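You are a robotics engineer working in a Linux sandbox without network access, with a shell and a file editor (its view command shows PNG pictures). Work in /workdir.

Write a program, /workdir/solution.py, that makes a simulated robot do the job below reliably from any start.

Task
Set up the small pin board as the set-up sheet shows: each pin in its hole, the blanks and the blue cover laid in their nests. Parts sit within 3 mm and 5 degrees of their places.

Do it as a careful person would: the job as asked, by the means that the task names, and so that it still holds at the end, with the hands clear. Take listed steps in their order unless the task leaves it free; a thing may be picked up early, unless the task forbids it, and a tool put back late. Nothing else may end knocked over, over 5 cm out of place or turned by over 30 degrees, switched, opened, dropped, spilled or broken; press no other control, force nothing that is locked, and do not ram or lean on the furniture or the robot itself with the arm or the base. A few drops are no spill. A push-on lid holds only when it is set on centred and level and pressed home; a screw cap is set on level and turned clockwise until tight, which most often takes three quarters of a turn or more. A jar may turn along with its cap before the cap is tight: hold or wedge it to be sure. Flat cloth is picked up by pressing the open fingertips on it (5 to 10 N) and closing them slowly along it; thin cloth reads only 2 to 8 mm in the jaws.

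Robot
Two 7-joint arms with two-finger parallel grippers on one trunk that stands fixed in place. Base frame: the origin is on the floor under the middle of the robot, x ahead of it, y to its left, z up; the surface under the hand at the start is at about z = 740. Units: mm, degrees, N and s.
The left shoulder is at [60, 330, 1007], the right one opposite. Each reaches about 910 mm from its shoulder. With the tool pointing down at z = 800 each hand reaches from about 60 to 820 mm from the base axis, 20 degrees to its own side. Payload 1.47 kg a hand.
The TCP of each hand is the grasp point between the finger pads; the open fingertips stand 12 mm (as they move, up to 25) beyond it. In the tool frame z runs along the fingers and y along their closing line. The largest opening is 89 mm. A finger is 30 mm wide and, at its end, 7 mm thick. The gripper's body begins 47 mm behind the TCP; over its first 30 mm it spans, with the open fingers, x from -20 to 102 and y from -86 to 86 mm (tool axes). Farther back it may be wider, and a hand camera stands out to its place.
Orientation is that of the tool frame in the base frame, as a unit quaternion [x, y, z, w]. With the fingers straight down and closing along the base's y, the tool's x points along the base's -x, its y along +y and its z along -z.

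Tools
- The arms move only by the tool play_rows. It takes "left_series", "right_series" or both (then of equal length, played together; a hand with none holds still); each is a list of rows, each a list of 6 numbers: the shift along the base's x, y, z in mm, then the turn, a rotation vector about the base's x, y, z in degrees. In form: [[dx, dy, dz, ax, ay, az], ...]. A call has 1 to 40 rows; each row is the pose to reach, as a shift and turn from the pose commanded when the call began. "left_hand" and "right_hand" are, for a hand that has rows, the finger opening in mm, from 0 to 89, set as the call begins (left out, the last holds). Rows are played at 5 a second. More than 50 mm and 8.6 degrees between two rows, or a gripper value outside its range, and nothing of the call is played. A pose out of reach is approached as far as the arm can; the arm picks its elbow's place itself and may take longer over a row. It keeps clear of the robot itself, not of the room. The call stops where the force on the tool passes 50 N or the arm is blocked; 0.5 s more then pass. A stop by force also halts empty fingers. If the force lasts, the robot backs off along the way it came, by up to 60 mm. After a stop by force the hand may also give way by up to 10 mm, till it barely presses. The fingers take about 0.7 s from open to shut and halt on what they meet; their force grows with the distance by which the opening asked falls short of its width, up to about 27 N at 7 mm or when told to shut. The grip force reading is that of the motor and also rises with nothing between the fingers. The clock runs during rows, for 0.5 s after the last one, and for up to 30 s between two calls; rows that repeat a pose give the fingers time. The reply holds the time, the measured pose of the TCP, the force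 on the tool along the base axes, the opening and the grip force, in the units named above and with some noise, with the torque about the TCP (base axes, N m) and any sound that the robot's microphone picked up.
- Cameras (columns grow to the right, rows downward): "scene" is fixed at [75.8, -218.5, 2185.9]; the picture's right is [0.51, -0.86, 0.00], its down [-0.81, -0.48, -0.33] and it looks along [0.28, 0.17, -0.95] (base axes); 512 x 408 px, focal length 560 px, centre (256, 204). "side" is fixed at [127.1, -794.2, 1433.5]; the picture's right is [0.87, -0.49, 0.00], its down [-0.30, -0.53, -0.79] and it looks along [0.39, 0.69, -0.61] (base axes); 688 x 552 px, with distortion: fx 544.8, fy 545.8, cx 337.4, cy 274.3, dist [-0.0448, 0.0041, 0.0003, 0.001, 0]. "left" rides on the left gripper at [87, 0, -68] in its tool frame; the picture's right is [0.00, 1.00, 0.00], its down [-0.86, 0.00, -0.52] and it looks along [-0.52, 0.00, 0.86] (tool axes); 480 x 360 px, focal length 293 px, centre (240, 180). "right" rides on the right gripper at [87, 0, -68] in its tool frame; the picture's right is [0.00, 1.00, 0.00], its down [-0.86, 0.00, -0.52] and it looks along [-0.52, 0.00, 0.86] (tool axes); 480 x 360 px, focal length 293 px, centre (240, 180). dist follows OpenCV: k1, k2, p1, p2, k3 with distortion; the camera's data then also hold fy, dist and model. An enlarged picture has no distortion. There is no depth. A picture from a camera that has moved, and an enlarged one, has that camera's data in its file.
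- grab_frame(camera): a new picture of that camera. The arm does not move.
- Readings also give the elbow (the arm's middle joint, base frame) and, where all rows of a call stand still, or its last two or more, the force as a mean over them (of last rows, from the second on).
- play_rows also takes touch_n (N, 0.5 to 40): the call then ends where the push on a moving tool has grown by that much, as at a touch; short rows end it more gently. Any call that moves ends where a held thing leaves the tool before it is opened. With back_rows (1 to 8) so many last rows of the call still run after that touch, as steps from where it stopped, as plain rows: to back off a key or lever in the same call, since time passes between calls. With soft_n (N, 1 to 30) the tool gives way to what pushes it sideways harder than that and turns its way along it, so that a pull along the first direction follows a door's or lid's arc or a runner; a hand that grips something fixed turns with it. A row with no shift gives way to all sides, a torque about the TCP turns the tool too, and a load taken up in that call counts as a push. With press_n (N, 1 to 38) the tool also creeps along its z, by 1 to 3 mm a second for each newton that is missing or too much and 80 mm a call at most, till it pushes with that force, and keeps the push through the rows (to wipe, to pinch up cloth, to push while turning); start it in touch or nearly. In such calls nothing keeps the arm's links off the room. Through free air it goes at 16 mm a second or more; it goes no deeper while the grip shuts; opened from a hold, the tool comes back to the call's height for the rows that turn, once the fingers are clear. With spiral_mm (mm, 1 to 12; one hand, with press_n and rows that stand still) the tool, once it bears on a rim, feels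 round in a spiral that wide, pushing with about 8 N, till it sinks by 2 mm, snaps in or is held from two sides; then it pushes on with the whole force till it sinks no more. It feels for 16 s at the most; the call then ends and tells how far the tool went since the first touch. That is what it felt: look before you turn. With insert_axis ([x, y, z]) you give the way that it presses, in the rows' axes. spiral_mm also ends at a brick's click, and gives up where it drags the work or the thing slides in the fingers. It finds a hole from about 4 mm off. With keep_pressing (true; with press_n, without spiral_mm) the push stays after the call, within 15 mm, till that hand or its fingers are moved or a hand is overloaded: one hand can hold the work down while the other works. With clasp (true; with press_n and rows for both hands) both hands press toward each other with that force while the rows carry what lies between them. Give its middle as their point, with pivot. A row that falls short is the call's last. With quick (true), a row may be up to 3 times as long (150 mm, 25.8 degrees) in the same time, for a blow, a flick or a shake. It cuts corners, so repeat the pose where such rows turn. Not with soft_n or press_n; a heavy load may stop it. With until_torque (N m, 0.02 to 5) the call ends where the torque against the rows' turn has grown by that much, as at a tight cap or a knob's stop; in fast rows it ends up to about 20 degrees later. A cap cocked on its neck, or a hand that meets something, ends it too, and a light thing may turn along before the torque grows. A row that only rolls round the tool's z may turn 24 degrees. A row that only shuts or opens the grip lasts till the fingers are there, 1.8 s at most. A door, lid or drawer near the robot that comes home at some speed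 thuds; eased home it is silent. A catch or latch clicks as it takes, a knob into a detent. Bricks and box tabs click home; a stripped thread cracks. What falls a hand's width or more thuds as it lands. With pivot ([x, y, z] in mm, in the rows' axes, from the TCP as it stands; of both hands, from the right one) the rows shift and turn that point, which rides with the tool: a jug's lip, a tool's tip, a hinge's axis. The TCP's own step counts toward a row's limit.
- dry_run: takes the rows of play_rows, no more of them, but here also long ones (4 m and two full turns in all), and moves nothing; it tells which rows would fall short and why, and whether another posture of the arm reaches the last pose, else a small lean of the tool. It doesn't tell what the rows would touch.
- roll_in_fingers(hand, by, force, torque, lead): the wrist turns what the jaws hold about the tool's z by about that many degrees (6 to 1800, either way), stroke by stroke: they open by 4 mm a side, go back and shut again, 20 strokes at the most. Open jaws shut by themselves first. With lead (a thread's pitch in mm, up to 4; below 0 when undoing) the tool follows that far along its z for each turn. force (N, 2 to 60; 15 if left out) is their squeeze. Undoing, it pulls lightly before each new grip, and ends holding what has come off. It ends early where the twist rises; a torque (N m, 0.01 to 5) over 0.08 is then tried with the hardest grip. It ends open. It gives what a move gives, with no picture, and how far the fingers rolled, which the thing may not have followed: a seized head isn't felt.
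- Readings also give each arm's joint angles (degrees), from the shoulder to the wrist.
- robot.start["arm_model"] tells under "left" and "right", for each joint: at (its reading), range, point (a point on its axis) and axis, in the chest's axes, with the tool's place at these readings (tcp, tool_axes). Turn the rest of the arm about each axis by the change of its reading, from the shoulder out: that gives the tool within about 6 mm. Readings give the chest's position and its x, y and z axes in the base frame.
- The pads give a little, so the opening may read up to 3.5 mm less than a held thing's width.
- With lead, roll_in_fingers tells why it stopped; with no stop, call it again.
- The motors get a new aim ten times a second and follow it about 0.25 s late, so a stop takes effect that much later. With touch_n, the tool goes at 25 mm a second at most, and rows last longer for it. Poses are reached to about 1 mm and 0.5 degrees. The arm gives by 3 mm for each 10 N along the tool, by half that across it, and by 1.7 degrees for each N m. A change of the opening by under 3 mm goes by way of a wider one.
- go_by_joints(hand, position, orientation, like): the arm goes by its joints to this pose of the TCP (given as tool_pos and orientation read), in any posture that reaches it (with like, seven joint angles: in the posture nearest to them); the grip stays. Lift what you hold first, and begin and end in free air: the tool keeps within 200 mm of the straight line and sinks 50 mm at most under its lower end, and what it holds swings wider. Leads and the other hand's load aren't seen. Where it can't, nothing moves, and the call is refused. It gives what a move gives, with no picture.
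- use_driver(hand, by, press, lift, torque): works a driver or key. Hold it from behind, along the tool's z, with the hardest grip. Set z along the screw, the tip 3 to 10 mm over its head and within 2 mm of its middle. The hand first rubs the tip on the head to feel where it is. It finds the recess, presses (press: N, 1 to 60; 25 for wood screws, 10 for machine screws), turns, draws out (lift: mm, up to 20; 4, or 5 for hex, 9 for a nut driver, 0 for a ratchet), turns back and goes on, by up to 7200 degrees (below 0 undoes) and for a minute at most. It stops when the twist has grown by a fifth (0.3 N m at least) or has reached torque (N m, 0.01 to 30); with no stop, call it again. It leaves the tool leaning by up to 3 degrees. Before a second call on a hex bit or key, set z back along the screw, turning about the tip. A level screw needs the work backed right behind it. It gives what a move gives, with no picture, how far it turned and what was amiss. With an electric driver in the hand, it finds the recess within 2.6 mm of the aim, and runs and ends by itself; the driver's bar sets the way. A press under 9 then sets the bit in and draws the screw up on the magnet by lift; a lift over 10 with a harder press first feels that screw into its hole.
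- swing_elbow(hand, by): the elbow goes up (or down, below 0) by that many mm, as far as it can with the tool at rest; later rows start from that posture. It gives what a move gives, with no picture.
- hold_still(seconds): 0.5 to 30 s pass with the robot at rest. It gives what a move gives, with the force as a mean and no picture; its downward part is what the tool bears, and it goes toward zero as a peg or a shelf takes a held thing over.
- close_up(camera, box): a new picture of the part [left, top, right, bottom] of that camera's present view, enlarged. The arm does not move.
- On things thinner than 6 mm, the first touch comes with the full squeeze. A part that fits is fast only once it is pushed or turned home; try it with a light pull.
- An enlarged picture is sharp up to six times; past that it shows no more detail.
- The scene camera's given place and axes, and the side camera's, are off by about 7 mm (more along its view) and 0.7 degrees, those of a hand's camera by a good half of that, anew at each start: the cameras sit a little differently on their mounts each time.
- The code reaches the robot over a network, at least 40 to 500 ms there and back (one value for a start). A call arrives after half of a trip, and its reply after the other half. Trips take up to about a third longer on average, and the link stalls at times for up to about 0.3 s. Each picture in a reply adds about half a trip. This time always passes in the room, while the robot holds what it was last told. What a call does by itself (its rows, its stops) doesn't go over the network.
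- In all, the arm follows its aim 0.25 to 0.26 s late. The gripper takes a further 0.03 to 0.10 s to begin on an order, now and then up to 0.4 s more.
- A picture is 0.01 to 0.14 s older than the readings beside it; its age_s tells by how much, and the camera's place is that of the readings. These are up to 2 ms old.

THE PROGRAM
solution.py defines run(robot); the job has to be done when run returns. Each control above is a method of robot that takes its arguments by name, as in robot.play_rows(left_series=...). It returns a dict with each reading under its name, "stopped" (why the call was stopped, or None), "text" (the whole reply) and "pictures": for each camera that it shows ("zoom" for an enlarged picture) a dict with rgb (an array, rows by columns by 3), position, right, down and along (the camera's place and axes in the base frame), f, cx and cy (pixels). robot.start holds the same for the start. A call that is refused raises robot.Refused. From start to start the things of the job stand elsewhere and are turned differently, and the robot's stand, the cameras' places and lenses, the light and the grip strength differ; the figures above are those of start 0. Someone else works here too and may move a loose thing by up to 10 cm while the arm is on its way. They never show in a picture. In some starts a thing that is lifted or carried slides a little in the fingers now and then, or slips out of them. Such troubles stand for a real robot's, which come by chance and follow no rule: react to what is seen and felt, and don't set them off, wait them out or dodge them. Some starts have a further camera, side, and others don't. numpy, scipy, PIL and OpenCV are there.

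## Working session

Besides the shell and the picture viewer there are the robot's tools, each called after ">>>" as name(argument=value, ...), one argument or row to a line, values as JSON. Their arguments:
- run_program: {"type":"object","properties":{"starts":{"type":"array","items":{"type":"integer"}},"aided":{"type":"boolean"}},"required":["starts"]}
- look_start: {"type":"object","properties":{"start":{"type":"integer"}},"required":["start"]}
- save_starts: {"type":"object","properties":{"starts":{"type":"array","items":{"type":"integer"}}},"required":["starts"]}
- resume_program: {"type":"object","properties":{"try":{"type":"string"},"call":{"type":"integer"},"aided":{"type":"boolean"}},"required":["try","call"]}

Start 0 reads:
time_s: 0.0
left_tool_pos: [472.8, 467.0, 1068.2]
left_orientation: [0.0, 1.0, 0.0, 0.0]
left_wrist_force: [-0.5, 0.8, -0.8]
left_ft_torque: [0.0, 0.01, 0.02]
left_opening: 88.9
left_grasp_force: 0.0
left_joint angles: [-89.0, -20.2, 59.9, 109.1, 17.5, 81.7, 146.7]
left_elbow: [103.0, 255.7, 1291.7]
right_tool_pos: [387.3, -58.3, 1066.0]
right_orientation: [0.0, 1.0, 0.0, 0.0]
right_wrist_force: [-0.9, 0.3, 0.0]
right_ft_torque: [0.02, 0.01, 0.02]
right_opening: 88.8
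right_grasp_force: 0.1
right_joint angles: [35.4, -10.5, 3.9, 111.9, 0.7, 78.6, -140.9]
right_elbow: [55.4, -329.5, 1307.2]
chest position: [0.0, 0.3, 1007.2]
chest axes: [[1.0, -0.0002, 0.0], [0.0002, 1.0, 0.0], [0.0, 0.0, 1.0]]
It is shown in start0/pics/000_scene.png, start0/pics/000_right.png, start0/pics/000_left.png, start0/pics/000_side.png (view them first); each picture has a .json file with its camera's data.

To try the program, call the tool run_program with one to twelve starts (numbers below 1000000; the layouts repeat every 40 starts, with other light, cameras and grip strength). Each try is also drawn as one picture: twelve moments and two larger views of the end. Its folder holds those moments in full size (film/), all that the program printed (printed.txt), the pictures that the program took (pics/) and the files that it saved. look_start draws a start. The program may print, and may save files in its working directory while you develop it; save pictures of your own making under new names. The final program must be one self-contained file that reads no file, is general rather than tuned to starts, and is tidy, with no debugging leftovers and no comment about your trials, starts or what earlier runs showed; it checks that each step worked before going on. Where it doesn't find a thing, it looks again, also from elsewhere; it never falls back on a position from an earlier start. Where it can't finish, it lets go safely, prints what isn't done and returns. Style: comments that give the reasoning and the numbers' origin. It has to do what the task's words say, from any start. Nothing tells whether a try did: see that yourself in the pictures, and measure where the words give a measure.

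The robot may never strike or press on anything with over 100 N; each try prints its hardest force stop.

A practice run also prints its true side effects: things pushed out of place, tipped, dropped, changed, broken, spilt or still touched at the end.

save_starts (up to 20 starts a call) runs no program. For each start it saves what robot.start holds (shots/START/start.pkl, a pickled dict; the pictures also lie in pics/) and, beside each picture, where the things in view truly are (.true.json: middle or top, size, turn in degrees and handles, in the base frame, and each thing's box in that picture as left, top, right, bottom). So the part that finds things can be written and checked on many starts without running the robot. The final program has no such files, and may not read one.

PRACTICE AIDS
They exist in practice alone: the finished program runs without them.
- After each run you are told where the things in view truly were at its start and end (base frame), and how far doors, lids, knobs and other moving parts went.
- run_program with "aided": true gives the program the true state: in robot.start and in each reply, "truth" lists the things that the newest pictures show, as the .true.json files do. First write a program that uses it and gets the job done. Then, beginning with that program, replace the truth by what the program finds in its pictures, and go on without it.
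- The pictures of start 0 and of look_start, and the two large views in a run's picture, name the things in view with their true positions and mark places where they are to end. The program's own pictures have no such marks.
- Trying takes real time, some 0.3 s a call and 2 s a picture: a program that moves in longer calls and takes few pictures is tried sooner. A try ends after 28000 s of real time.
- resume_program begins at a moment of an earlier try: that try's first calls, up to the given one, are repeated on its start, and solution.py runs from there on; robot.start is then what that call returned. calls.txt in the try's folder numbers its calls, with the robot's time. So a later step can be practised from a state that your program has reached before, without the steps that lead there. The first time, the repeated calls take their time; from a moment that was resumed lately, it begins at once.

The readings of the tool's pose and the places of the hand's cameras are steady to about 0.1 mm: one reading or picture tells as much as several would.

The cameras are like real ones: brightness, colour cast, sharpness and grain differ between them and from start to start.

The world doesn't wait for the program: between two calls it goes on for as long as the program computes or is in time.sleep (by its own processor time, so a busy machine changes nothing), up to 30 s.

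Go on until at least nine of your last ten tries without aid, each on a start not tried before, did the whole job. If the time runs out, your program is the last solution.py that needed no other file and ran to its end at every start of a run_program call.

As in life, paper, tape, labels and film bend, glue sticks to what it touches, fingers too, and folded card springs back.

```bash
cd /workdir; ls -laR . | head -50; cat start0/pics/*.json; nproc; python3 -c "import cv2, scipy, numpy; print(cv2.__version__, scipy.__version__, numpy.__version__)"
```

```text
.:
total 16
drwxr-xr-x  4 agent agent 4096 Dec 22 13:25 .
drwxr-xr-x 22 root  root  4096 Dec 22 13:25 ..
drwxr-xr-x  2 agent agent 4096 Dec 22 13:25 pics
drwxr-xr-x  3 agent agent 4096 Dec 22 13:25 start0

./pics:
total 8
drwxr-xr-x 2 agent agent 4096 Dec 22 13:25 .
drwxr-xr-x 4 agent agent 4096 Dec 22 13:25 ..

./start0:
total 12
drwxr-xr-x 3 agent agent 4096 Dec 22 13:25 .
drwxr-xr-x 4 agent agent 4096 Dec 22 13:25 ..
drwxr-xr-x 2 agent agent 4096 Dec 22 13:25 pics

./start0/pics:
total 1416
drwxr-xr-x 2 agent agent   4096 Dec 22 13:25 .
drwxr-xr-x 3 agent agent   4096 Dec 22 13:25 ..
-rw-r--r-- 1 agent agent    194 Jan  1  1970 000_left.json
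-rw-r--r-- 1 agent agent 263011 Jan  1  1970 000_left.png
-rw-r--r-- 1 agent agent    191 Jan  1  1970 000_right.json
-rw-r--r-- 1 agent agent 255194 Jan  1  1970 000_right.png
-rw-r--r-- 1 agent agent    196 Jan  1  1970 000_scene.json
-rw-r--r-- 1 agent agent 326359 Jan  1  1970 000_scene.png
-rw-r--r-- 1 agent agent    270 Jan  1  1970 000_side.json
-rw-r--r-- 1 agent agent 571244 Jan  1  1970 000_side.png
{"position": [387.3, 466.4, 1135.6], "right": [0.0012, 1.0, 0.0006], "down": [0.8559, -0.0013, 0.5172], "along": [0.5172, -0.0001, -0.8559], "f": 293.4, "cx": 240.0, "cy": 180.0, "age_s": 0.017}{"position": [301.8, -58.1, 1133.1], "right": [0.0014, 1.0, 0.0009], "down": [0.8557, -0.0016, 0.5175], "along": [0.5175, -0.0, -0.8557], "f": 293.4, "cx": 240.0, "cy": 180.0, "age_s": 0.035}{"position": [75.8, -218.5, 2185.9], "right": [0.5113, -0.8594, 0.0], "down": [-0.8124, -0.4834, -0.3261], "along": [0.2802, 0.1667, -0.9454], "f": 560.5, "cx": 256.0, "cy": 204.0, "age_s": 0.116}{"position": [127.1, -794.2, 1433.5], "right": [0.87, -0.4931, 0.0], "down": [-0.3032, -0.5349, -0.7886], "along": [0.3888, 0.6861, -0.6149], "f": 544.8, "cx": 337.4, "cy": 274.3, "fy": 545.8, "dist": [-0.0448, 0.0041, 0.0003, 0.001, 0], "model": "radial", "age_s": 0.1}2
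4.12.0 1.16.1 2.3.5
```

View /workdir/start0/pics/000_scene.png

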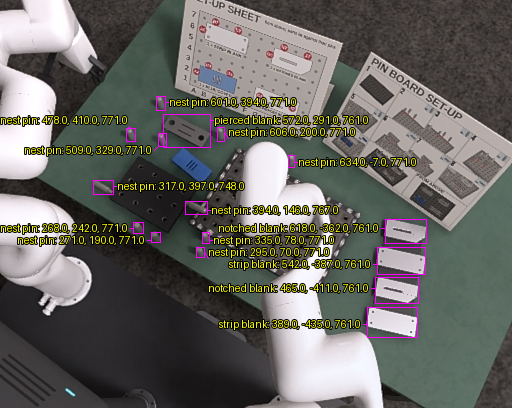

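View /workdir/start0/pics/000_right.png

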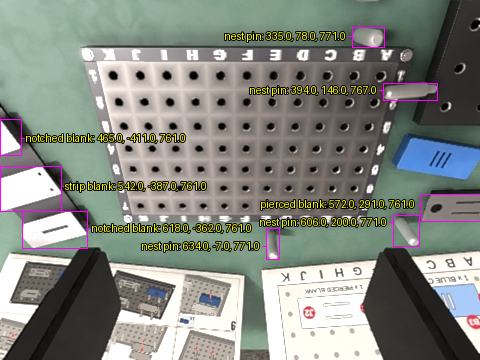

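View /workdir/start0/pics/000_left.png

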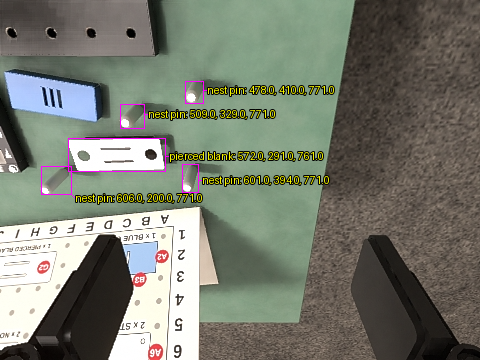

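View /workdir/start0/pics/000_side.png

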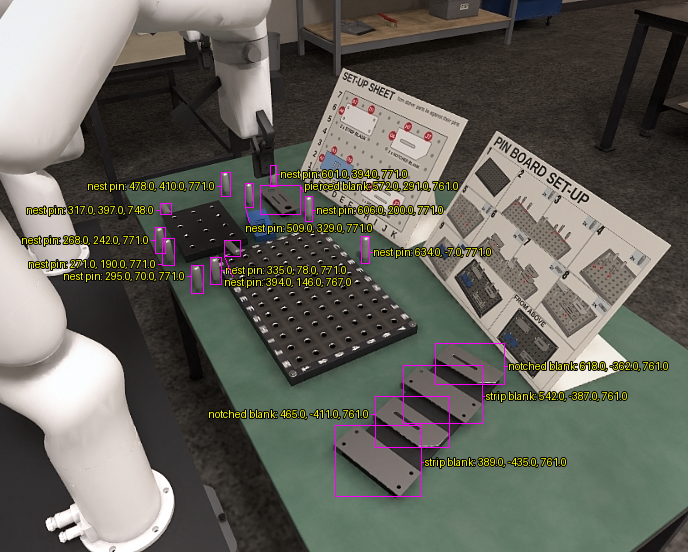

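>>> save_starts(
  starts=[0,1,2,3,4,5,6,7,8,9,10,11,12,13,14,15,16,17,18,19],
)

```text
shots/0: start.pkl, pics/000_scene.true.json, pics/000_right.true.json, pics/000_left.true.json, pics/000_side.true.json
shots/1: start.pkl, pics/000_scene.true.json, pics/000_right.true.json, pics/000_left.true.json, pics/000_side.true.json
shots/2: start.pkl, pics/000_scene.true.json, pics/000_right.true.json, pics/000_left.true.json, pics/000_side.true.json
shots/3: start.pkl, pics/000_scene.true.json, pics/000_right.true.json, pics/000_left.true.json, pics/000_side.true.json
shots/4: start.pkl, pics/000_scene.true.json, pics/000_right.true.json, pics/000_left.true.json, pics/000_side.true.json
shots/5: start.pkl, pics/000_scene.true.json, pics/000_right.true.json, pics/000_left.true.json, pics/000_side.true.json
shots/6: start.pkl, pics/000_scene.true.json, pics/000_right.true.json, pics/000_left.true.json, pics/000_side.true.json
shots/7: start.pkl, pics/000_scene.true.json, pics/000_right.true.json, pics/000_left.true.json, pics/000_side.true.json
shots/8: start.pkl, pics/000_scene.true.json, pics/000_right.true.json, pics/000_left.true.json, pics/000_side.true.json
shots/9: start.pkl, pics/000_scene.true.json, pics/000_right.true.json, pics/000_left.true.json, pics/000_side.true.json
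shots/10: start.pkl, pics/000_scene.true.json, pics/000_right.true.json, pics/000_left.true.json, pics/000_side.true.json
shots/11: start.pkl, pics/000_scene.true.json, pics/000_right.true.json, pics/000_left.true.json, pics/000_side.true.json
shots/12: start.pkl, pics/000_scene.true.json, pics/000_right.true.json, pics/000_left.true.json, pics/000_side.true.json
shots/13: start.pkl, pics/000_scene.true.json, pics/000_right.true.json, pics/000_left.true.json, pics/000_side.true.json
shots/14: start.pkl, pics/000_scene.true.json, pics/000_right.true.json, pics/000_left.true.json, pics/000_side.true.json
shots/15: start.pkl, pics/000_scene.true.json, pics/000_right.true.json, pics/000_left.true.json, pics/000_side.true.json
shots/16: start.pkl, pics/000_scene.true.json, pics/000_right.true.json, pics/000_left.true.json, pics/000_side.true.json
shots/17: start.pkl, pics/000_scene.true.json, pics/000_right.true.json, pics/000_left.true.json, pics/000_side.true.json
shots/18: start.pkl, pics/000_scene.true.json, pics/000_right.true.json, pics/000_left.true.json, pics/000_side.true.json
shots/19: start.pkl, pics/000_scene.true.json, pics/000_right.true.json, pics/000_left.true.json, pics/000_side.true.json
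```

>>> look_start(
  start=1,
)

```text
time_s: 0.0
left_tool_pos: [384.3, 257.9, 1092.2]
left_orientation: [0.0, 1.0, 0.0, 0.0]
left_wrist_force: [-0.1, -0.5, 0.5]
left_ft_torque: [-0.02, -0.01, 0.03]
left_opening: 88.6
left_grasp_force: 0.0
left_joint angles: [59.4, -35.6, -32.7, 122.0, -18.3, 89.1, -147.9]
left_elbow: [15.7, 462.6, 1272.3]
right_tool_pos: [456.6, -75.9, 1039.0]
right_orientation: [0.0, 1.0, 0.0, 0.0]
right_wrist_force: [-0.1, 0.6, -0.4]
right_ft_torque: [-0.01, 0.0, -0.05]
right_opening: 88.9
right_grasp_force: 0.0
right_joint angles: [27.4, -1.6, 5.2, 106.9, 0.1, 74.7, -147.4]
right_elbow: [100.7, -305.5, 1298.1]
chest position: [0.1, 0.0, 1007.0]
chest axes: [[1.0, -0.0002, 0.0], [0.0002, 1.0, 0.0], [0.0, 0.0, 1.0]]
pictures: runs/002_start1/pics/000_scene.png, runs/002_start1/pics/000_right.png, runs/002_start1/pics/000_left.png, runs/002_start1/pics/000_side.png
```

```bash
cd /workdir; ls -R shots/0; for f in shots/0/pics/*.true.json; do echo $f; cat $f; echo; done; python3 -c "
import pickle
d=pickle.load(open('shots/0/start.pkl','rb'))
for k,v in d.items():
    if k=='pictures':
        for c,p in v.items(): print(c,{a:(b if a!='rgb' else b.shape) for a,b in p.items()})
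    else: print(k,v)
"
```

```text
shots/0:
pics
start.pkl

shots/0/pics:
000_left.json
000_left.png
000_left.true.json
000_right.json
000_right.png
000_right.true.json
000_scene.json
000_scene.png
000_scene.true.json
000_side.json
000_side.png
000_side.true.json
shots/0/pics/000_left.true.json
{"time_s": 0.0, "things": [{"name": "nest pin", "centre": [271.0, 190.0, 771.0], "size": [16.0, 16.0, 63.0], "yaw": -67.0, "tilt": 0, "foot_top_z": [740.0, 803.0]}, {"name": "nest pin", "centre": [335.0, 78.0, 771.0], "size": [16.0, 16.0, 63.0], "yaw": 125.0, "tilt": 0, "foot_top_z": [740.0, 803.0]}, {"name": "nest pin", "centre": [509.0, 329.0, 771.0], "size": [16.0, 16.0, 63.0], "yaw": -116.0, "tilt": 0, "foot_top_z": [740.0, 803.0], "box": [120, 104, 144, 128]}, {"name": "nest pin", "centre": [478.0, 410.0, 771.0], "size": [16.0, 16.0, 63.0], "yaw": -98.0, "tilt": 0, "foot_top_z": [740.0, 803.0], "box": [185, 81, 203, 103]}, {"name": "nest pin", "centre": [394.0, 146.0, 767.0], "size": [16.0, 16.0, 63.0], "yaw": 12.0, "tilt": 84, "foot_top_z": [753.0, 782.0]}, {"name": "nest pin", "centre": [295.0, 70.0, 771.0], "size": [16.0, 16.0, 63.0], "yaw": 46.0, "tilt": 0, "foot_top_z": [740.0, 803.0]}, {"name": "nest pin", "centre": [317.0, 397.0, 748.0], "size": [16.0, 16.0, 63.0], "yaw": 0.0, "tilt": 90, "foot_top_z": [738.0, 757.0]}, {"name": "nest pin", "centre": [601.0, 394.0, 771.0], "size": [16.0, 16.0, 63.0], "yaw": 75.0, "tilt": 0, "foot_top_z": [740.0, 803.0], "box": [182, 164, 198, 192]}, {"name": "nest pin", "centre": [606.0, 200.0, 771.0], "size": [16.0, 16.0, 63.0], "yaw": -119.0, "tilt": 0, "foot_top_z": [740.0, 803.0], "box": [41, 166, 71, 194]}, {"name": "nest pin", "centre": [268.0, 242.0, 771.0], "size": [16.0, 16.0, 63.0], "yaw": -102.0, "tilt": 0, "foot_top_z": [740.0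, 803.0]}, {"name": "nest pin", "centre": [634.0, -7.0, 771.0], "size": [16.0, 16.0, 63.0], "yaw": -42.0, "tilt": 0, "foot_top_z": [740.0, 803.0]}, {"name": "strip blank", "centre": [389.0, -435.0, 761.0], "size": [120.0, 48.0, 2.0], "yaw": -72.0, "tilt": 0, "foot_top_z": [760.0, 762.0]}, {"name": "strip blank", "centre": [542.0, -387.0, 761.0], "size": [120.0, 48.0, 2.0], "yaw": -72.0, "tilt": 0, "foot_top_z": [760.0, 762.0]}, {"name": "notched blank", "centre": [465.0, -411.0, 761.0], "size": [104.0, 48.0, 2.0], "yaw": -72.0, "tilt": 0, "foot_top_z": [760.0, 762.0]}, {"name": "notched blank", "centre": [618.0, -362.0, 761.0], "size": [104.0, 48.0, 2.0], "yaw": -72.0, "tilt": 0, "foot_top_z": [760.0, 762.0]}, {"name": "pierced blank", "centre": [572.0, 291.0, 761.0], "size": [128.0, 48.0, 2.0], "yaw": -89.0, "tilt": 0, "foot_top_z": [760.0, 762.0], "box": [68, 138, 165, 171]}]}
shots/0/pics/000_right.true.json
{"time_s": 0.0, "things": [{"name": "nest pin", "centre": [271.0, 190.0, 771.0], "size": [16.0, 16.0, 63.0], "yaw": -67.0, "tilt": 0, "foot_top_z": [740.0, 803.0]}, {"name": "nest pin", "centre": [335.0, 78.0, 771.0], "size": [16.0, 16.0, 63.0], "yaw": 125.0, "tilt": 0, "foot_top_z": [740.0, 803.0], "box": [352, 27, 384, 47]}, {"name": "nest pin", "centre": [509.0, 329.0, 771.0], "size": [16.0, 16.0, 63.0], "yaw": -116.0, "tilt": 0, "foot_top_z": [740.0, 803.0]}, {"name": "nest pin", "centre": [478.0, 410.0, 771.0], "size": [16.0, 16.0, 63.0], "yaw": -98.0, "tilt": 0, "foot_top_z": [740.0, 803.0]}, {"name": "nest pin", "centre": [394.0, 146.0, 767.0], "size": [16.0, 16.0, 63.0], "yaw": 12.0, "tilt": 84, "foot_top_z": [753.0, 782.0], "box": [383, 83, 437, 100]}, {"name": "nest pin", "centre": [295.0, 70.0, 771.0], "size": [16.0, 16.0, 63.0], "yaw": 46.0, "tilt": 0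, "foot_top_z": [740.0, 803.0]}, {"name": "nest pin", "centre": [317.0, 397.0, 748.0], "size": [16.0, 16.0, 63.0], "yaw": 0.0, "tilt": 90, "foot_top_z": [738.0, 757.0]}, {"name": "nest pin", "centre": [601.0, 394.0, 771.0], "size": [16.0, 16.0, 63.0], "yaw": 75.0, "tilt": 0, "foot_top_z": [740.0, 803.0]}, {"name": "nest pin", "centre": [606.0, 200.0, 771.0], "size": [16.0, 16.0, 63.0], "yaw": -119.0, "tilt": 0, "foot_top_z": [740.0, 803.0], "box": [393, 215, 419, 246]}, {"name": "nest pin", "centre": [268.0, 242.0, 771.0], "size": [16.0, 16.0, 63.0], "yaw": -102.0, "tilt": 0, "foot_top_z": [740.0, 803.0]}, {"name": "nest pin", "centre": [634.0, -7.0, 771.0], "size": [16.0, 16.0, 63.0], "yaw": -42.0, "tilt": 0, "foot_top_z": [740.0, 803.0], "box": [266, 228, 279, 259]}, {"name": "strip blank", "centre": [389.0, -435.0, 761.0], "size": [120.0, 48.0, 2.0], "yaw": -72.0, "tilt": 0, "foot_top_z": [760.0, 762.0]}, {"name": "strip blank", "centre": [542.0, -387.0, 761.0], "size": [120.0, 48.0, 2.0], "yaw": -72.0, "tilt": 0, "foot_top_z": [760.0, 762.0], "box": [0, 166, 61, 211]}, {"name": "notched blank", "centre": [465.0, -411.0, 761.0], "size": [104.0, 48.0, 2.0], "yaw": -72.0, "tilt": 0, "foot_top_z": [760.0, 762.0], "box": [0, 119, 21, 155]}, {"name": "notched blank", "centre": [618.0, -362.0, 761.0], "size": [104.0, 48.0, 2.0], "yaw": -72.0, "tilt": 0, "foot_top_z": [760.0, 762.0], "box": [22, 211, 87, 248]}, {"name": "pierced blank", "centre": [572.0, 291.0, 761.0], "size": [128.0, 48.0, 2.0], "yaw": -89.0, "tilt": 0, "foot_top_z": [760.0, 762.0], "box": [421, 194, 480, 221]}]}
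shots/0/pics/000_scene.true.json
{"time_s": 0.0, "things": [{"name": "nest pin", "centre": [271.0, 190.0, 771.0], "size": [16.0, 16.0, 63.0], "yaw": -67.0, "tilt": 0, "foot_top_z": [740.0, 803.0], "box": [151, 232, 160, 242]}, {"name": "nest pin", "centre": [335.0, 78.0, 771.0], "size": [16.0, 16.0, 63.0], "yaw": 125.0, "tilt": 0, "foot_top_z": [740.0, 803.0], "box": [202, 232, 209, 243]}, {"name": "nest pin", "centre": [509.0, 329.0, 771.0], "size": [16.0, 16.0, 63.0], "yaw": -116.0, "tilt": 0, "foot_top_z": [740.0, 803.0], "box": [158, 133, 166, 146]}, {"name": "nest pin", "centre": [478.0, 410.0, 771.0], "size": [16.0, 16.0, 63.0], "yaw": -98.0, "tilt": 0, "foot_top_z": [740.0, 803.0], "box": [126, 128, 135, 141]}, {"name": "nest pin", "centre": [394.0, 146.0, 767.0], "size": [16.0, 16.0, 63.0], "yaw": 12.0, "tilt": 84, "foot_top_z": [753.0, 782.0], "box": [185, 201, 207, 214]}, {"name": "nest pin", "centre": [295.0, 70.0, 771.0], "size": [16.0, 16.0, 63.0], "yaw": 46.0, "tilt": 0, "foot_top_z": [740.0, 803.0], "box": [196, 247, 204, 257]}, {"name": "nest pin", "centre": [317.0, 397.0, 748.0], "size": [16.0, 16.0, 63.0], "yaw": 0.0, "tilt": 90, "foot_top_z": [738.0, 757.0], "box": [93, 180, 113, 194]}, {"name": "nest pin", "centre": [601.0, 394.0, 771.0], "size": [16.0, 16.0, 63.0], "yaw": 75.0, "tilt": 0, "foot_top_z": [740.0, 803.0], "box": [156, 96, 165, 110]}, {"name": "nest pin", "centre": [606.0, 200.0, 771.0], "size": [16.0, 16.0, 63.0], "yaw": -119.0, "tilt": 0, "foot_top_z": [740.0, 803.0], "box": [217, 127, 224, 141]}, {"name": "nest pin", "centre": [268.0, 242.0, 771.0], "size": [16.0, 16.0, 63.0], "yaw": -102.0, "tilt": 0, "foot_top_z": [740.0, 803.0], "box": [133, 222, 143, 233]}, {"name": "nest pin", "centre": [634.0, -7.0, 771.0], "size": [16.0, 16.0, 63.0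], "yaw": -42.0, "tilt": 0, "foot_top_z": [740.0, 803.0], "box": [288, 155, 294, 167]}, {"name": "strip blank", "centre": [389.0, -435.0, 761.0], "size": [120.0, 48.0, 2.0], "yaw": -72.0, "tilt": 0, "foot_top_z": [760.0, 762.0], "box": [367, 307, 417, 337]}, {"name": "strip blank", "centre": [542.0, -387.0, 761.0], "size": [120.0, 48.0, 2.0], "yaw": -72.0, "tilt": 0, "foot_top_z": [760.0, 762.0], "box": [377, 247, 425, 274]}, {"name": "notched blank", "centre": [465.0, -411.0, 761.0], "size": [104.0, 48.0, 2.0], "yaw": -72.0, "tilt": 0, "foot_top_z": [760.0, 762.0], "box": [375, 277, 418, 303]}, {"name": "notched blank", "centre": [618.0, -362.0, 761.0], "size": [104.0, 48.0, 2.0], "yaw": -72.0, "tilt": 0, "foot_top_z": [760.0, 762.0], "box": [385, 219, 426, 243]}, {"name": "pierced blank", "centre": [572.0, 291.0, 761.0], "size": [128.0, 48.0, 2.0], "yaw": -89.0, "tilt": 0, "foot_top_z": [760.0, 762.0], "box": [163, 114, 210, 147]}]}
shots/0/pics/000_side.true.json
{"time_s": 0.0, "things": [{"name": "nest pin", "centre": [271.0, 190.0, 771.0], "size": [16.0, 16.0, 63.0], "yaw": -67.0, "tilt": 0, "foot_top_z": [740.0, 803.0], "box": [162, 238, 174, 265]}, {"name": "nest pin", "centre": [335.0, 78.0, 771.0], "size": [16.0, 16.0, 63.0], "yaw": 125.0, "tilt": 0, "foot_top_z": [740.0, 803.0], "box": [210, 257, 221, 284]}, {"name": "nest pin", "centre": [509.0, 329.0, 771.0], "size": [16.0, 16.0, 63.0], "yaw": -116.0, "tilt": 0, "foot_top_z": [740.0, 803.0], "box": [245, 183, 253, 207]}, {"name": "nest pin", "centre": [478.0, 410.0, 771.0], "size": [16.0, 16.0, 63.0], "yaw": -98.0, "tilt": 0, "foot_top_z": [740.0, 803.0], "box": [221, 172, 230, 196]}, {"name": "nest pin", "centre": [394.0, 146.0, 767.0], "size": [16.0, 16.0, 63.0], "yaw": 12.0, "tilt": 84, "foot_top_z": [753.0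, 782.0], "box": [224, 240, 240, 256]}, {"name": "nest pin", "centre": [295.0, 70.0, 771.0], "size": [16.0, 16.0, 63.0], "yaw": 46.0, "tilt": 0, "foot_top_z": [740.0, 803.0], "box": [191, 265, 203, 293]}, {"name": "nest pin", "centre": [317.0, 397.0, 748.0], "size": [16.0, 16.0, 63.0], "yaw": 0.0, "tilt": 90, "foot_top_z": [738.0, 757.0], "box": [160, 203, 171, 214]}, {"name": "nest pin", "centre": [601.0, 394.0, 771.0], "size": [16.0, 16.0, 63.0], "yaw": 75.0, "tilt": 0, "foot_top_z": [740.0, 803.0], "box": [270, 165, 276, 186]}, {"name": "nest pin", "centre": [606.0, 200.0, 771.0], "size": [16.0, 16.0, 63.0], "yaw": -119.0, "tilt": 0, "foot_top_z": [740.0, 803.0], "box": [305, 196, 312, 221]}, {"name": "nest pin", "centre": [268.0, 242.0, 771.0], "size": [16.0, 16.0, 63.0], "yaw": -102.0, "tilt": 0, "foot_top_z": [740.0, 803.0], "box": [155, 227, 165, 253]}, {"name": "nest pin", "centre": [634.0, -7.0, 771.0], "size": [16.0, 16.0, 63.0], "yaw": -42.0, "tilt": 0, "foot_top_z": [740.0, 803.0], "box": [361, 236, 369, 263]}, {"name": "strip blank", "centre": [389.0, -435.0, 761.0], "size": [120.0, 48.0, 2.0], "yaw": -72.0, "tilt": 0, "foot_top_z": [760.0, 762.0], "box": [335, 425, 421, 496]}, {"name": "strip blank", "centre": [542.0, -387.0, 761.0], "size": [120.0, 48.0, 2.0], "yaw": -72.0, "tilt": 0, "foot_top_z": [760.0, 762.0], "box": [403, 365, 482, 423]}, {"name": "notched blank", "centre": [465.0, -411.0, 761.0], "size": [104.0, 48.0, 2.0], "yaw": -72.0, "tilt": 0, "foot_top_z": [760.0, 762.0], "box": [375, 396, 449, 447]}, {"name": "notched blank", "centre": [618.0, -362.0, 761.0], "size": [104.0, 48.0, 2.0], "yaw": -72.0, "tilt": 0, "foot_top_z": [760.0, 762.0], "box": [435, 343, 504, 384]}, {"name": "pierced blank", "centre": [572.0, 291.0, 761.0], "size": [128.0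, 48.0, 2.0], "yaw": -89.0, "tilt": 0, "foot_top_z": [760.0, 762.0], "box": [260, 185, 300, 214]}]}
stopped None
text time_s: 0.0
left_tool_pos: [472.8, 467.0, 1068.2]
left_orientation: [0.0, 1.0, 0.0, 0.0]
left_wrist_force: [-0.5, 0.8, -0.8]
left_ft_torque: [0.0, 0.01, 0.02]
left_opening: 88.9
left_grasp_force: 0.0
left_joint angles: [-89.0, -20.2, 59.9, 109.1, 17.5, 81.7, 146.7]
left_elbow: [103.0, 255.7, 1291.7]
right_tool_pos: [387.3, -58.3, 1066.0]
right_orientation: [0.0, 1.0, 0.0, 0.0]
right_wrist_force: [-0.9, 0.3, 0.0]
right_ft_torque: [0.02, 0.01, 0.02]
right_opening: 88.8
right_grasp_force: 0.1
right_joint angles: [35.4, -10.5, 3.9, 111.9, 0.7, 78.6, -140.9]
right_elbow: [55.4, -329.5, 1307.2]
chest position: [0.0, 0.3, 1007.2]
chest axes: [[1.0, -0.0002, 0.0], [0.0002, 1.0, 0.0], [0.0, 0.0, 1.0]]
time_s 0.0
left_tool_pos [472.8, 467.0, 1068.2]
left_orientation [0.0, 1.0, 0.0, 0.0]
left_wrist_force [-0.5, 0.8, -0.8]
left_ft_torque [0.0, 0.01, 0.02]
left_opening 88.9
left_grasp_force 0.0
left_joint angles [-89.0, -20.2, 59.9, 109.1, 17.5, 81.7, 146.7]
left_elbow [103.0, 255.7, 1291.7]
right_tool_pos [387.3, -58.3, 1066.0]
right_orientation [0.0, 1.0, 0.0, 0.0]
right_wrist_force [-0.9, 0.3, 0.0]
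right_ft_torque [0.02, 0.01, 0.02]
right_opening 88.8
right_grasp_force 0.1
right_joint angles [35.4, -10.5, 3.9, 111.9, 0.7, 78.6, -140.9]
right_elbow [55.4, -329.5, 1307.2]
chest position [0.0, 0.3, 1007.2]
chest axes [[1.0, -0.0002, 0.0], [0.0002, 1.0, 0.0], [0.0, 0.0, 1.0]]
scene {'position': array([  75.8, -218.5, 2185.9]), 'right': array([ 0.5113, -0.8594,  0.    ]), 'down': array([-0.8124, -0.4834, -0.3261]), 'along': array([ 0.2802,  0.1667, -0.9454]), 'f': 560.5, 'cx': 256.0, 'cy': 204.0, 'age_s': 0.116, 'rgb': (408, 512, 3)}
right {'position': array([ 301.8,  -58.1, 1133.1]), 'right': array([1.4e-03, 1.0e+00, 9.0e-04]), 'down': array([ 0.8557, -0.0016,  0.5175]), 'along': array([ 0.5175, -0.    , -0.8557]), 'f': 293.4, 'cx': 240.0, 'cy': 180.0, 'age_s': 0.035, 'rgb': (360, 480, 3)}
left {'position': array([ 387.3,  466.4, 1135.6]), 'right': array([1.2e-03, 1.0e+00, 6.0e-04]), 'down': array([ 0.8559, -0.0013,  0.5172]), 'along': array([ 5.172e-01, -1.000e-04, -8.559e-01]), 'f': 293.4, 'cx': 240.0, 'cy': 180.0, 'age_s': 0.017, 'rgb': (360, 480, 3)}
side {'position': array([ 127.1, -794.2, 1433.5]), 'right': array([ 0.87  , -0.4931,  0.    ]), 'down': array([-0.3032, -0.5349, -0.7886]), 'along': array([ 0.3888,  0.6861, -0.6149]), 'f': 544.8, 'cx': 337.4, 'cy': 274.3, 'fy': 545.8, 'dist': array([-0.0448,  0.0041,  0.0003,  0.001 ,  0.    ]), 'model': 'radial', 'age_s': 0.1, 'rgb': (552, 688, 3)}
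arm_model {'left': {'at': [-89.04, -20.16, 59.94, 109.08, 17.55, 81.73, 146.69], 'range': [[-175.0, 175.0], [-116.0, 118.0], [-175.0, 175.0], [-3.0, 181.0], [-175.0, 175.0], [-95.0, 178.0], [-175.0, 175.0]], 'point': [[60.0, 330.0, 0.0], [60.0, 330.0, 0.0], [58.3, 229.0, 275.0], [104.2, 253.0, 284.1], [409.1, 425.4, 308.0], [409.1, 425.4, 308.0], [472.7, 467.1, 211.0]], 'axis': [[0.0, 0.0, -1.0], [-0.9999, 0.0167, 0.0], [0.0058, 0.3446, -0.9387], [-0.4873, 0.8207, 0.2983], [-0.8271, -0.5433, 0.1438], [-0.549, 0.8358, -0.0001], [-0.0001, 0.0001, 1.0]], 'slides': [False, False, False, False, False, False, False], 'tcp': [472.7, 467.1, 61.2], 'tool_axes': [[-1.0, 0.0002, -0.0001], [0.0002, 1.0, -0.0001], [0.0001, -0.0001, -1.0]]}, 'right': {'at': [35.37, -10.51, 3.91, 111.93, 0.73, 78.56, -140.91], 'range': [[-175.0, 175.0], [-116.0, 118.0], [-175.0, 175.0], [-3.0, 181.0], [-175.0, 175.0], [-95.0, 178.0], [-175.0, 175.0]], 'point': [[60.0, -330.0, 0.0], [60.0, -330.0, 0.0], [16.4, -360.9, 288.1], [56.3, -328.2, 297.6], [328.3, -106.2, 305.7], [328.3, -106.2, 305.7], [387.3, -58.3, 208.7]], 'axis': [[0.0, 0.0, 1.0], [-0.5789, 0.8154, 0.0], [-0.1487, -0.1056, 0.9832], [-0.6322, 0.7747, -0.0124], [0.7609, 0.6178, -0.1984], [-0.6303, 0.7764, 0.0001], [0.0, 0.0001, -1.0]], 'slides': [False, False, False, False, False, False, False], 'tcp': [387.3, -58.2, 58.9], 'tool_axes': [[-1.0, 0.0003, 0.0], [0.0003, 1.0, 0.0001], [0.0, 0.0001, -1.0]]}}
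```

>>> save_starts(
  starts=[20,21,22,23,24,25,26,27,28,29,30,31,32,33,34,35,36,37,38,39],
)

```text
shots/20: start.pkl, pics/000_scene.true.json, pics/000_right.true.json, pics/000_left.true.json, pics/000_side.true.json
shots/21: start.pkl, pics/000_scene.true.json, pics/000_right.true.json, pics/000_left.true.json, pics/000_side.true.json
shots/22: start.pkl, pics/000_scene.true.json, pics/000_right.true.json, pics/000_left.true.json, pics/000_side.true.json
shots/23: start.pkl, pics/000_scene.true.json, pics/000_right.true.json, pics/000_left.true.json, pics/000_side.true.json
shots/24: start.pkl, pics/000_scene.true.json, pics/000_right.true.json, pics/000_left.true.json, pics/000_side.true.json
shots/25: start.pkl, pics/000_scene.true.json, pics/000_right.true.json, pics/000_left.true.json, pics/000_side.true.json
shots/26: start.pkl, pics/000_scene.true.json, pics/000_right.true.json, pics/000_left.true.json, pics/000_side.true.json
shots/27: start.pkl, pics/000_scene.true.json, pics/000_right.true.json, pics/000_left.true.json, pics/000_side.true.json
shots/28: start.pkl, pics/000_scene.true.json, pics/000_right.true.json, pics/000_left.true.json, pics/000_side.true.json
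shots/29: start.pkl, pics/000_scene.true.json, pics/000_right.true.json, pics/000_left.true.json, pics/000_side.true.json
shots/30: start.pkl, pics/000_scene.true.json, pics/000_right.true.json, pics/000_left.true.json, pics/000_side.true.json
shots/31: start.pkl, pics/000_scene.true.json, pics/000_right.true.json, pics/000_left.true.json, pics/000_side.true.json
shots/32: start.pkl, pics/000_scene.true.json, pics/000_right.true.json, pics/000_left.true.json, pics/000_side.true.json
shots/33: start.pkl, pics/000_scene.true.json, pics/000_right.true.json, pics/000_left.true.json, pics/000_side.true.json
shots/34: start.pkl, pics/000_scene.true.json, pics/000_right.true.json, pics/000_left.true.json, pics/000_side.true.json
shots/35: start.pkl, pics/000_scene.true.json, pics/000_right.true.json, pics/000_left.true.json, pics/000_side.true.json
shots/36: start.pkl, pics/000_scene.true.json, pics/000_right.true.json, pics/000_left.true.json, pics/000_side.true.json
shots/37: start.pkl, pics/000_scene.true.json, pics/000_right.true.json, pics/000_left.true.json, pics/000_side.true.json
shots/38: start.pkl, pics/000_scene.true.json, pics/000_right.true.json, pics/000_left.true.json, pics/000_side.true.json
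shots/39: start.pkl, pics/000_scene.true.json, pics/000_right.true.json, pics/000_left.true.json, pics/000_side.true.json
```

View /workdir/runs/002_start1/pics/000_side.png

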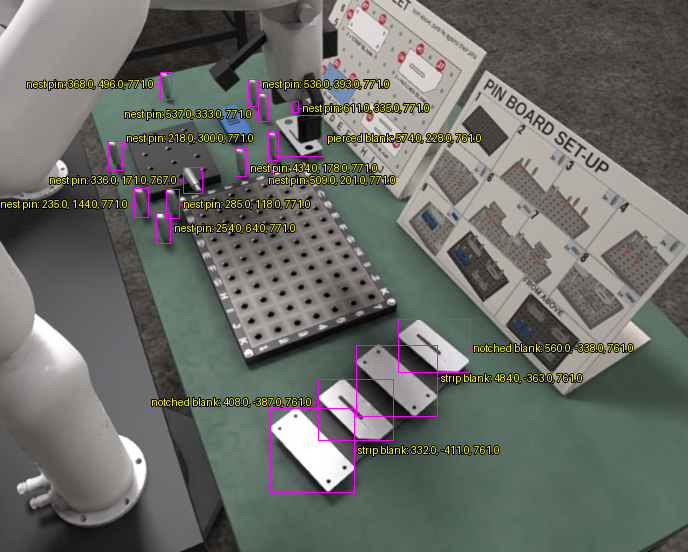

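```bash
cd /workdir; mkdir -p tmp; cat > tmp/sheet.py <<'E'
import cv2,numpy as np,json,os,pickle
for k in range(0,40,12):
    ims=[]
    for s in range(k,min(40,k+12)):
        im=cv2.imread(f'shots/{s}/pics/000_scene.png')
        im=cv2.resize(im,(512,408))
        cv2.putText(im,str(s),(5,25),0,1,(0,255,255),2)
        ims.append(im)
    while len(ims)<12: ims.append(np.zeros_like(ims[0]))
    cv2.imwrite(f'tmp/scenes{k}.png',np.vstack([np.hstack(ims[i*4:i*4+4]) for i in range(3)]))
for s in range(40):
    d=pickle.load(open(f'shots/{s}/start.pkl','rb'))
    t=json.load(open(f'shots/{s}/pics/000_scene.true.json'))['things']
    pins=[x for x in t if 'pin' in x['name']]
    print(s,{c:p['rgb'].shape[:2] for c,p in d['pictures'].items()},round(d['pictures']['left']['f']),len(pins),[(x['tilt'],x['centre']) for x in pins if x['tilt']>3],[(x['name'][:5],x['centre'],x['yaw']) for x in t if 'pin' not in x['name']][3:])
E
python3 tmp/sheet.py
```

```text
0 {'scene': (408, 512), 'right': (360, 480), 'left': (360, 480), 'side': (552, 688)} 293 11 [(84, [394.0, 146.0, 767.0]), (90, [317.0, 397.0, 748.0])] [('notch', [618.0, -362.0, 761.0], -72.0), ('pierc', [572.0, 291.0, 761.0], -89.0)]
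1 {'scene': (408, 512), 'right': (360, 480), 'left': (360, 480), 'side': (552, 688)} 293 11 [(84, [336.0, 171.0, 767.0])] [('notch', [560.0, -338.0, 761.0], -72.0), ('pierc', [574.0, 228.0, 761.0], -86.0)]
2 {'scene': (408, 512), 'right': (360, 480), 'left': (360, 480), 'side': (552, 688)} 293 11 [] [('notch', [590.0, -416.0, 761.0], -76.0), ('pierc', [639.0, 153.0, 761.0], -91.0)]
3 {'scene': (408, 512), 'right': (360, 480), 'left': (360, 480), 'side': (552, 688)} 293 11 [] [('notch', [521.0, -322.0, 761.0], -84.0), ('pierc', [564.0, 357.0, 761.0], -94.0)]
4 {'scene': (408, 512), 'right': (360, 480), 'left': (360, 480), 'side': (552, 688)} 293 11 [] [('notch', [598.0, -473.0, 761.0], -108.0), ('pierc', [593.0, 161.0, 761.0], -88.0)]
5 {'scene': (408, 512), 'right': (360, 480), 'left': (360, 480), 'side': (552, 688)} 293 11 [] [('notch', [575.0, -436.0, 761.0], -98.0), ('pierc', [566.0, 251.0, 761.0], -89.0)]
6 {'scene': (408, 512), 'right': (360, 480), 'left': (360, 480), 'side': (552, 688)} 293 11 [] [('notch', [637.0, -490.0, 761.0], -107.0), ('pierc', [637.0, 189.0, 761.0], -93.0)]
7 {'scene': (408, 512), 'right': (360, 480), 'left': (360, 480), 'side': (552, 688)} 293 11 [(80, [359.0, 145.0, 767.0])] [('notch', [549.0, -382.0, 761.0], -83.0), ('pierc', [530.0, 270.0, 761.0], -90.0)]
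8 {'scene': (408, 512), 'right': (360, 480), 'left': (360, 480), 'side': (552, 688)} 293 11 [] [('notch', [607.0, -442.0, 761.0], -104.0), ('pierc', [575.0, 244.0, 761.0], -80.0)]
9 {'scene': (408, 512), 'right': (360, 480), 'left': (360, 480), 'side': (552, 688)} 293 11 [(90, [224.0, 264.0, 748.0]), (90, [433.0, 182.0, 748.0])] [('notch', [485.0, -373.0, 761.0], -98.0), ('pierc', [514.0, 258.0, 761.0], -87.0)]
10 {'scene': (408, 512), 'right': (360, 480), 'left': (360, 480), 'side': (552, 688)} 293 11 [(90, [683.0, 36.0, 748.0])] [('notch', [594.0, -418.0, 761.0], -93.0), ('pierc', [642.0, 205.0, 761.0], -75.0)]
11 {'scene': (408, 512), 'right': (360, 480), 'left': (360, 480), 'side': (552, 688)} 293 11 [(90, [315.0, 81.0, 748.0])] [('notch', [547.0, -353.0, 761.0], -78.0), ('pierc', [575.0, 294.0, 761.0], -94.0)]
12 {'scene': (408, 512), 'right': (360, 480), 'left': (360, 480), 'side': (552, 688)} 293 11 [] [('notch', [633.0, -348.0, 761.0], -74.0), ('pierc', [679.0, 303.0, 761.0], -88.0)]
13 {'scene': (408, 512), 'right': (360, 480), 'left': (360, 480), 'side': (552, 688)} 293 11 [(90, [522.0, 72.0, 748.0])] [('notch', [584.0, -483.0, 761.0], -96.0), ('pierc', [599.0, 161.0, 761.0], -94.0)]
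14 {'scene': (408, 512), 'right': (360, 480), 'left': (360, 480), 'side': (552, 688)} 293 11 [(90, [366.0, -48.0, 748.0])] [('notch', [599.0, -354.0, 761.0], -80.0), ('pierc', [641.0, 267.0, 761.0], -100.0)]
15 {'scene': (408, 512), 'right': (360, 480), 'left': (360, 480), 'side': (552, 688)} 293 11 [] [('notch', [616.0, -428.0, 761.0], -74.0), ('pierc', [619.0, 224.0, 761.0], -105.0)]
16 {'scene': (408, 512), 'right': (360, 480), 'left': (360, 480), 'side': (552, 688)} 293 11 [(90, [316.0, 13.0, 748.0])] [('notch', [585.0, -396.0, 761.0], -96.0), ('pierc', [580.0, 270.0, 761.0], -90.0)]
17 {'scene': (408, 512), 'right': (360, 480), 'left': (360, 480), 'side': (552, 688)} 293 11 [(50, [418.0, 217.0, 763.0])] [('notch', [594.0, -374.0, 761.0], -115.0), ('pierc', [630.0, 320.0, 761.0], -90.0)]
18 {'scene': (408, 512), 'right': (360, 480), 'left': (360, 480), 'side': (552, 688)} 293 11 [] [('notch', [646.0, -492.0, 761.0], -99.0), ('pierc', [711.0, 188.0, 761.0], -92.0)]
19 {'scene': (408, 512), 'right': (360, 480), 'left': (360, 480), 'side': (552, 688)} 293 11 [(90, [479.0, 140.0, 768.0])] [('notch', [614.0, -345.0, 761.0], -75.0), ('pierc', [627.0, 283.0, 761.0], -92.0)]
20 {'scene': (408, 512), 'right': (360, 480), 'left': (360, 480), 'side': (552, 688)} 293 11 [(90, [380.0, 282.0, 748.0])] [('notch', [580.0, -562.0, 761.0], -113.0), ('pierc', [580.0, 170.0, 761.0], -90.0)]
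21 {'scene': (408, 512), 'right': (360, 480), 'left': (360, 480), 'side': (552, 688)} 293 11 [(90, [478.0, 201.0, 748.0])] [('notch', [546.0, -547.0, 761.0], -110.0), ('pierc', [585.0, 118.0, 761.0], -114.0)]
22 {'scene': (408, 512), 'right': (360, 480), 'left': (360, 480), 'side': (552, 688)} 293 11 [] [('notch', [616.0, -359.0, 761.0], -96.0), ('pierc', [646.0, 289.0, 761.0], -91.0)]
23 {'scene': (408, 512), 'right': (360, 480), 'left': (360, 480), 'side': (552, 688)} 293 11 [(90, [528.0, 322.0, 748.0])] [('notch', [614.0, -289.0, 761.0], -60.0), ('pierc', [665.0, 299.0, 761.0], -83.0)]
24 {'scene': (408, 512), 'right': (360, 480), 'left': (360, 480), 'side': (552, 688)} 293 11 [(79, [436.0, 22.0, 767.0]), (90, [514.0, 22.0, 748.0]), (90, [558.0, 42.0, 748.0])] [('notch', [579.0, -474.0, 761.0], -93.0), ('pierc', [646.0, 140.0, 761.0], -81.0)]
25 {'scene': (408, 512), 'right': (360, 480), 'left': (360, 480), 'side': (552, 688)} 293 11 [] [('notch', [604.0, -381.0, 761.0], -82.0), ('pierc', [580.0, 270.0, 761.0], -90.0)]
26 {'scene': (408, 512), 'right': (360, 480), 'left': (360, 480), 'side': (552, 688)} 293 11 [(90, [403.0, 24.0, 748.0])] [('notch', [527.0, -566.0, 761.0], -103.0), ('pierc', [526.0, 96.0, 761.0], -88.0)]
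27 {'scene': (408, 512), 'right': (360, 480), 'left': (360, 480), 'side': (552, 688)} 293 11 [] [('notch', [719.0, -423.0, 761.0], -84.0), ('pierc', [680.0, 220.0, 761.0], -90.0)]
28 {'scene': (408, 512), 'right': (360, 480), 'left': (360, 480), 'side': (552, 688)} 293 11 [] [('notch', [489.0, -499.0, 761.0], -99.0), ('pierc', [530.0, 170.0, 761.0], -90.0)]
29 {'scene': (408, 512), 'right': (360, 480), 'left': (360, 480), 'side': (552, 688)} 293 11 [] [('notch', [583.0, -295.0, 761.0], -99.0), ('pierc', [575.0, 318.0, 761.0], -96.0)]
30 {'scene': (408, 512), 'right': (360, 480), 'left': (360, 480), 'side': (552, 688)} 293 11 [(90, [422.0, 247.0, 748.0])] [('notch', [640.0, -584.0, 761.0], -114.0), ('pierc', [622.0, 170.0, 761.0], -97.0)]
31 {'scene': (408, 512), 'right': (360, 480), 'left': (360, 480), 'side': (552, 688)} 293 11 [] [('notch', [628.0, -361.0, 761.0], -85.0), ('pierc', [675.0, 289.0, 761.0], -75.0)]
32 {'scene': (408, 512), 'right': (360, 480), 'left': (360, 480), 'side': (552, 688)} 293 11 [] [('notch', [506.0, -444.0, 761.0], -97.0), ('pierc', [573.0, 206.0, 761.0], -100.0)]
33 {'scene': (408, 512), 'right': (360, 480), 'left': (360, 480), 'side': (552, 688)} 293 11 [] [('notch', [585.0, -493.0, 761.0], -92.0), ('pierc', [630.0, 120.0, 761.0], -90.0)]
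34 {'scene': (408, 512), 'right': (360, 480), 'left': (360, 480), 'side': (552, 688)} 293 11 [] [('notch', [585.0, -377.0, 761.0], -112.0), ('pierc', [626.0, 295.0, 761.0], -92.0)]
35 {'scene': (408, 512), 'right': (360, 480), 'left': (360, 480), 'side': (552, 688)} 293 11 [] [('notch', [637.0, -468.0, 761.0], -116.0), ('pierc', [670.0, 225.0, 761.0], -89.0)]
36 {'scene': (408, 512), 'right': (360, 480), 'left': (360, 480), 'side': (552, 688)} 293 11 [(90, [417.0, -1.0, 748.0]), (90, [482.0, 246.0, 748.0])] [('notch', [698.0, -473.0, 761.0], -71.0), ('pierc', [697.0, 165.0, 761.0], -92.0)]
37 {'scene': (408, 512), 'right': (360, 480), 'left': (360, 480), 'side': (552, 688)} 293 11 [(90, [428.0, 185.0, 766.0])] [('notch', [524.0, -529.0, 761.0], -104.0), ('pierc', [532.0, 220.0, 761.0], -84.0)]
38 {'scene': (408, 512), 'right': (360, 480), 'left': (360, 480), 'side': (552, 688)} 293 11 [] [('notch', [572.0, -472.0, 761.0], -102.0), ('pierc', [585.0, 131.0, 761.0], -87.0)]
39 {'scene': (408, 512), 'right': (360, 480), 'left': (360, 480), 'side': (552, 688)} 293 11 [] [('notch', [715.0, -492.0, 761.0], -98.0), ('pierc', [690.0, 137.0, 761.0], -95.0)]
```

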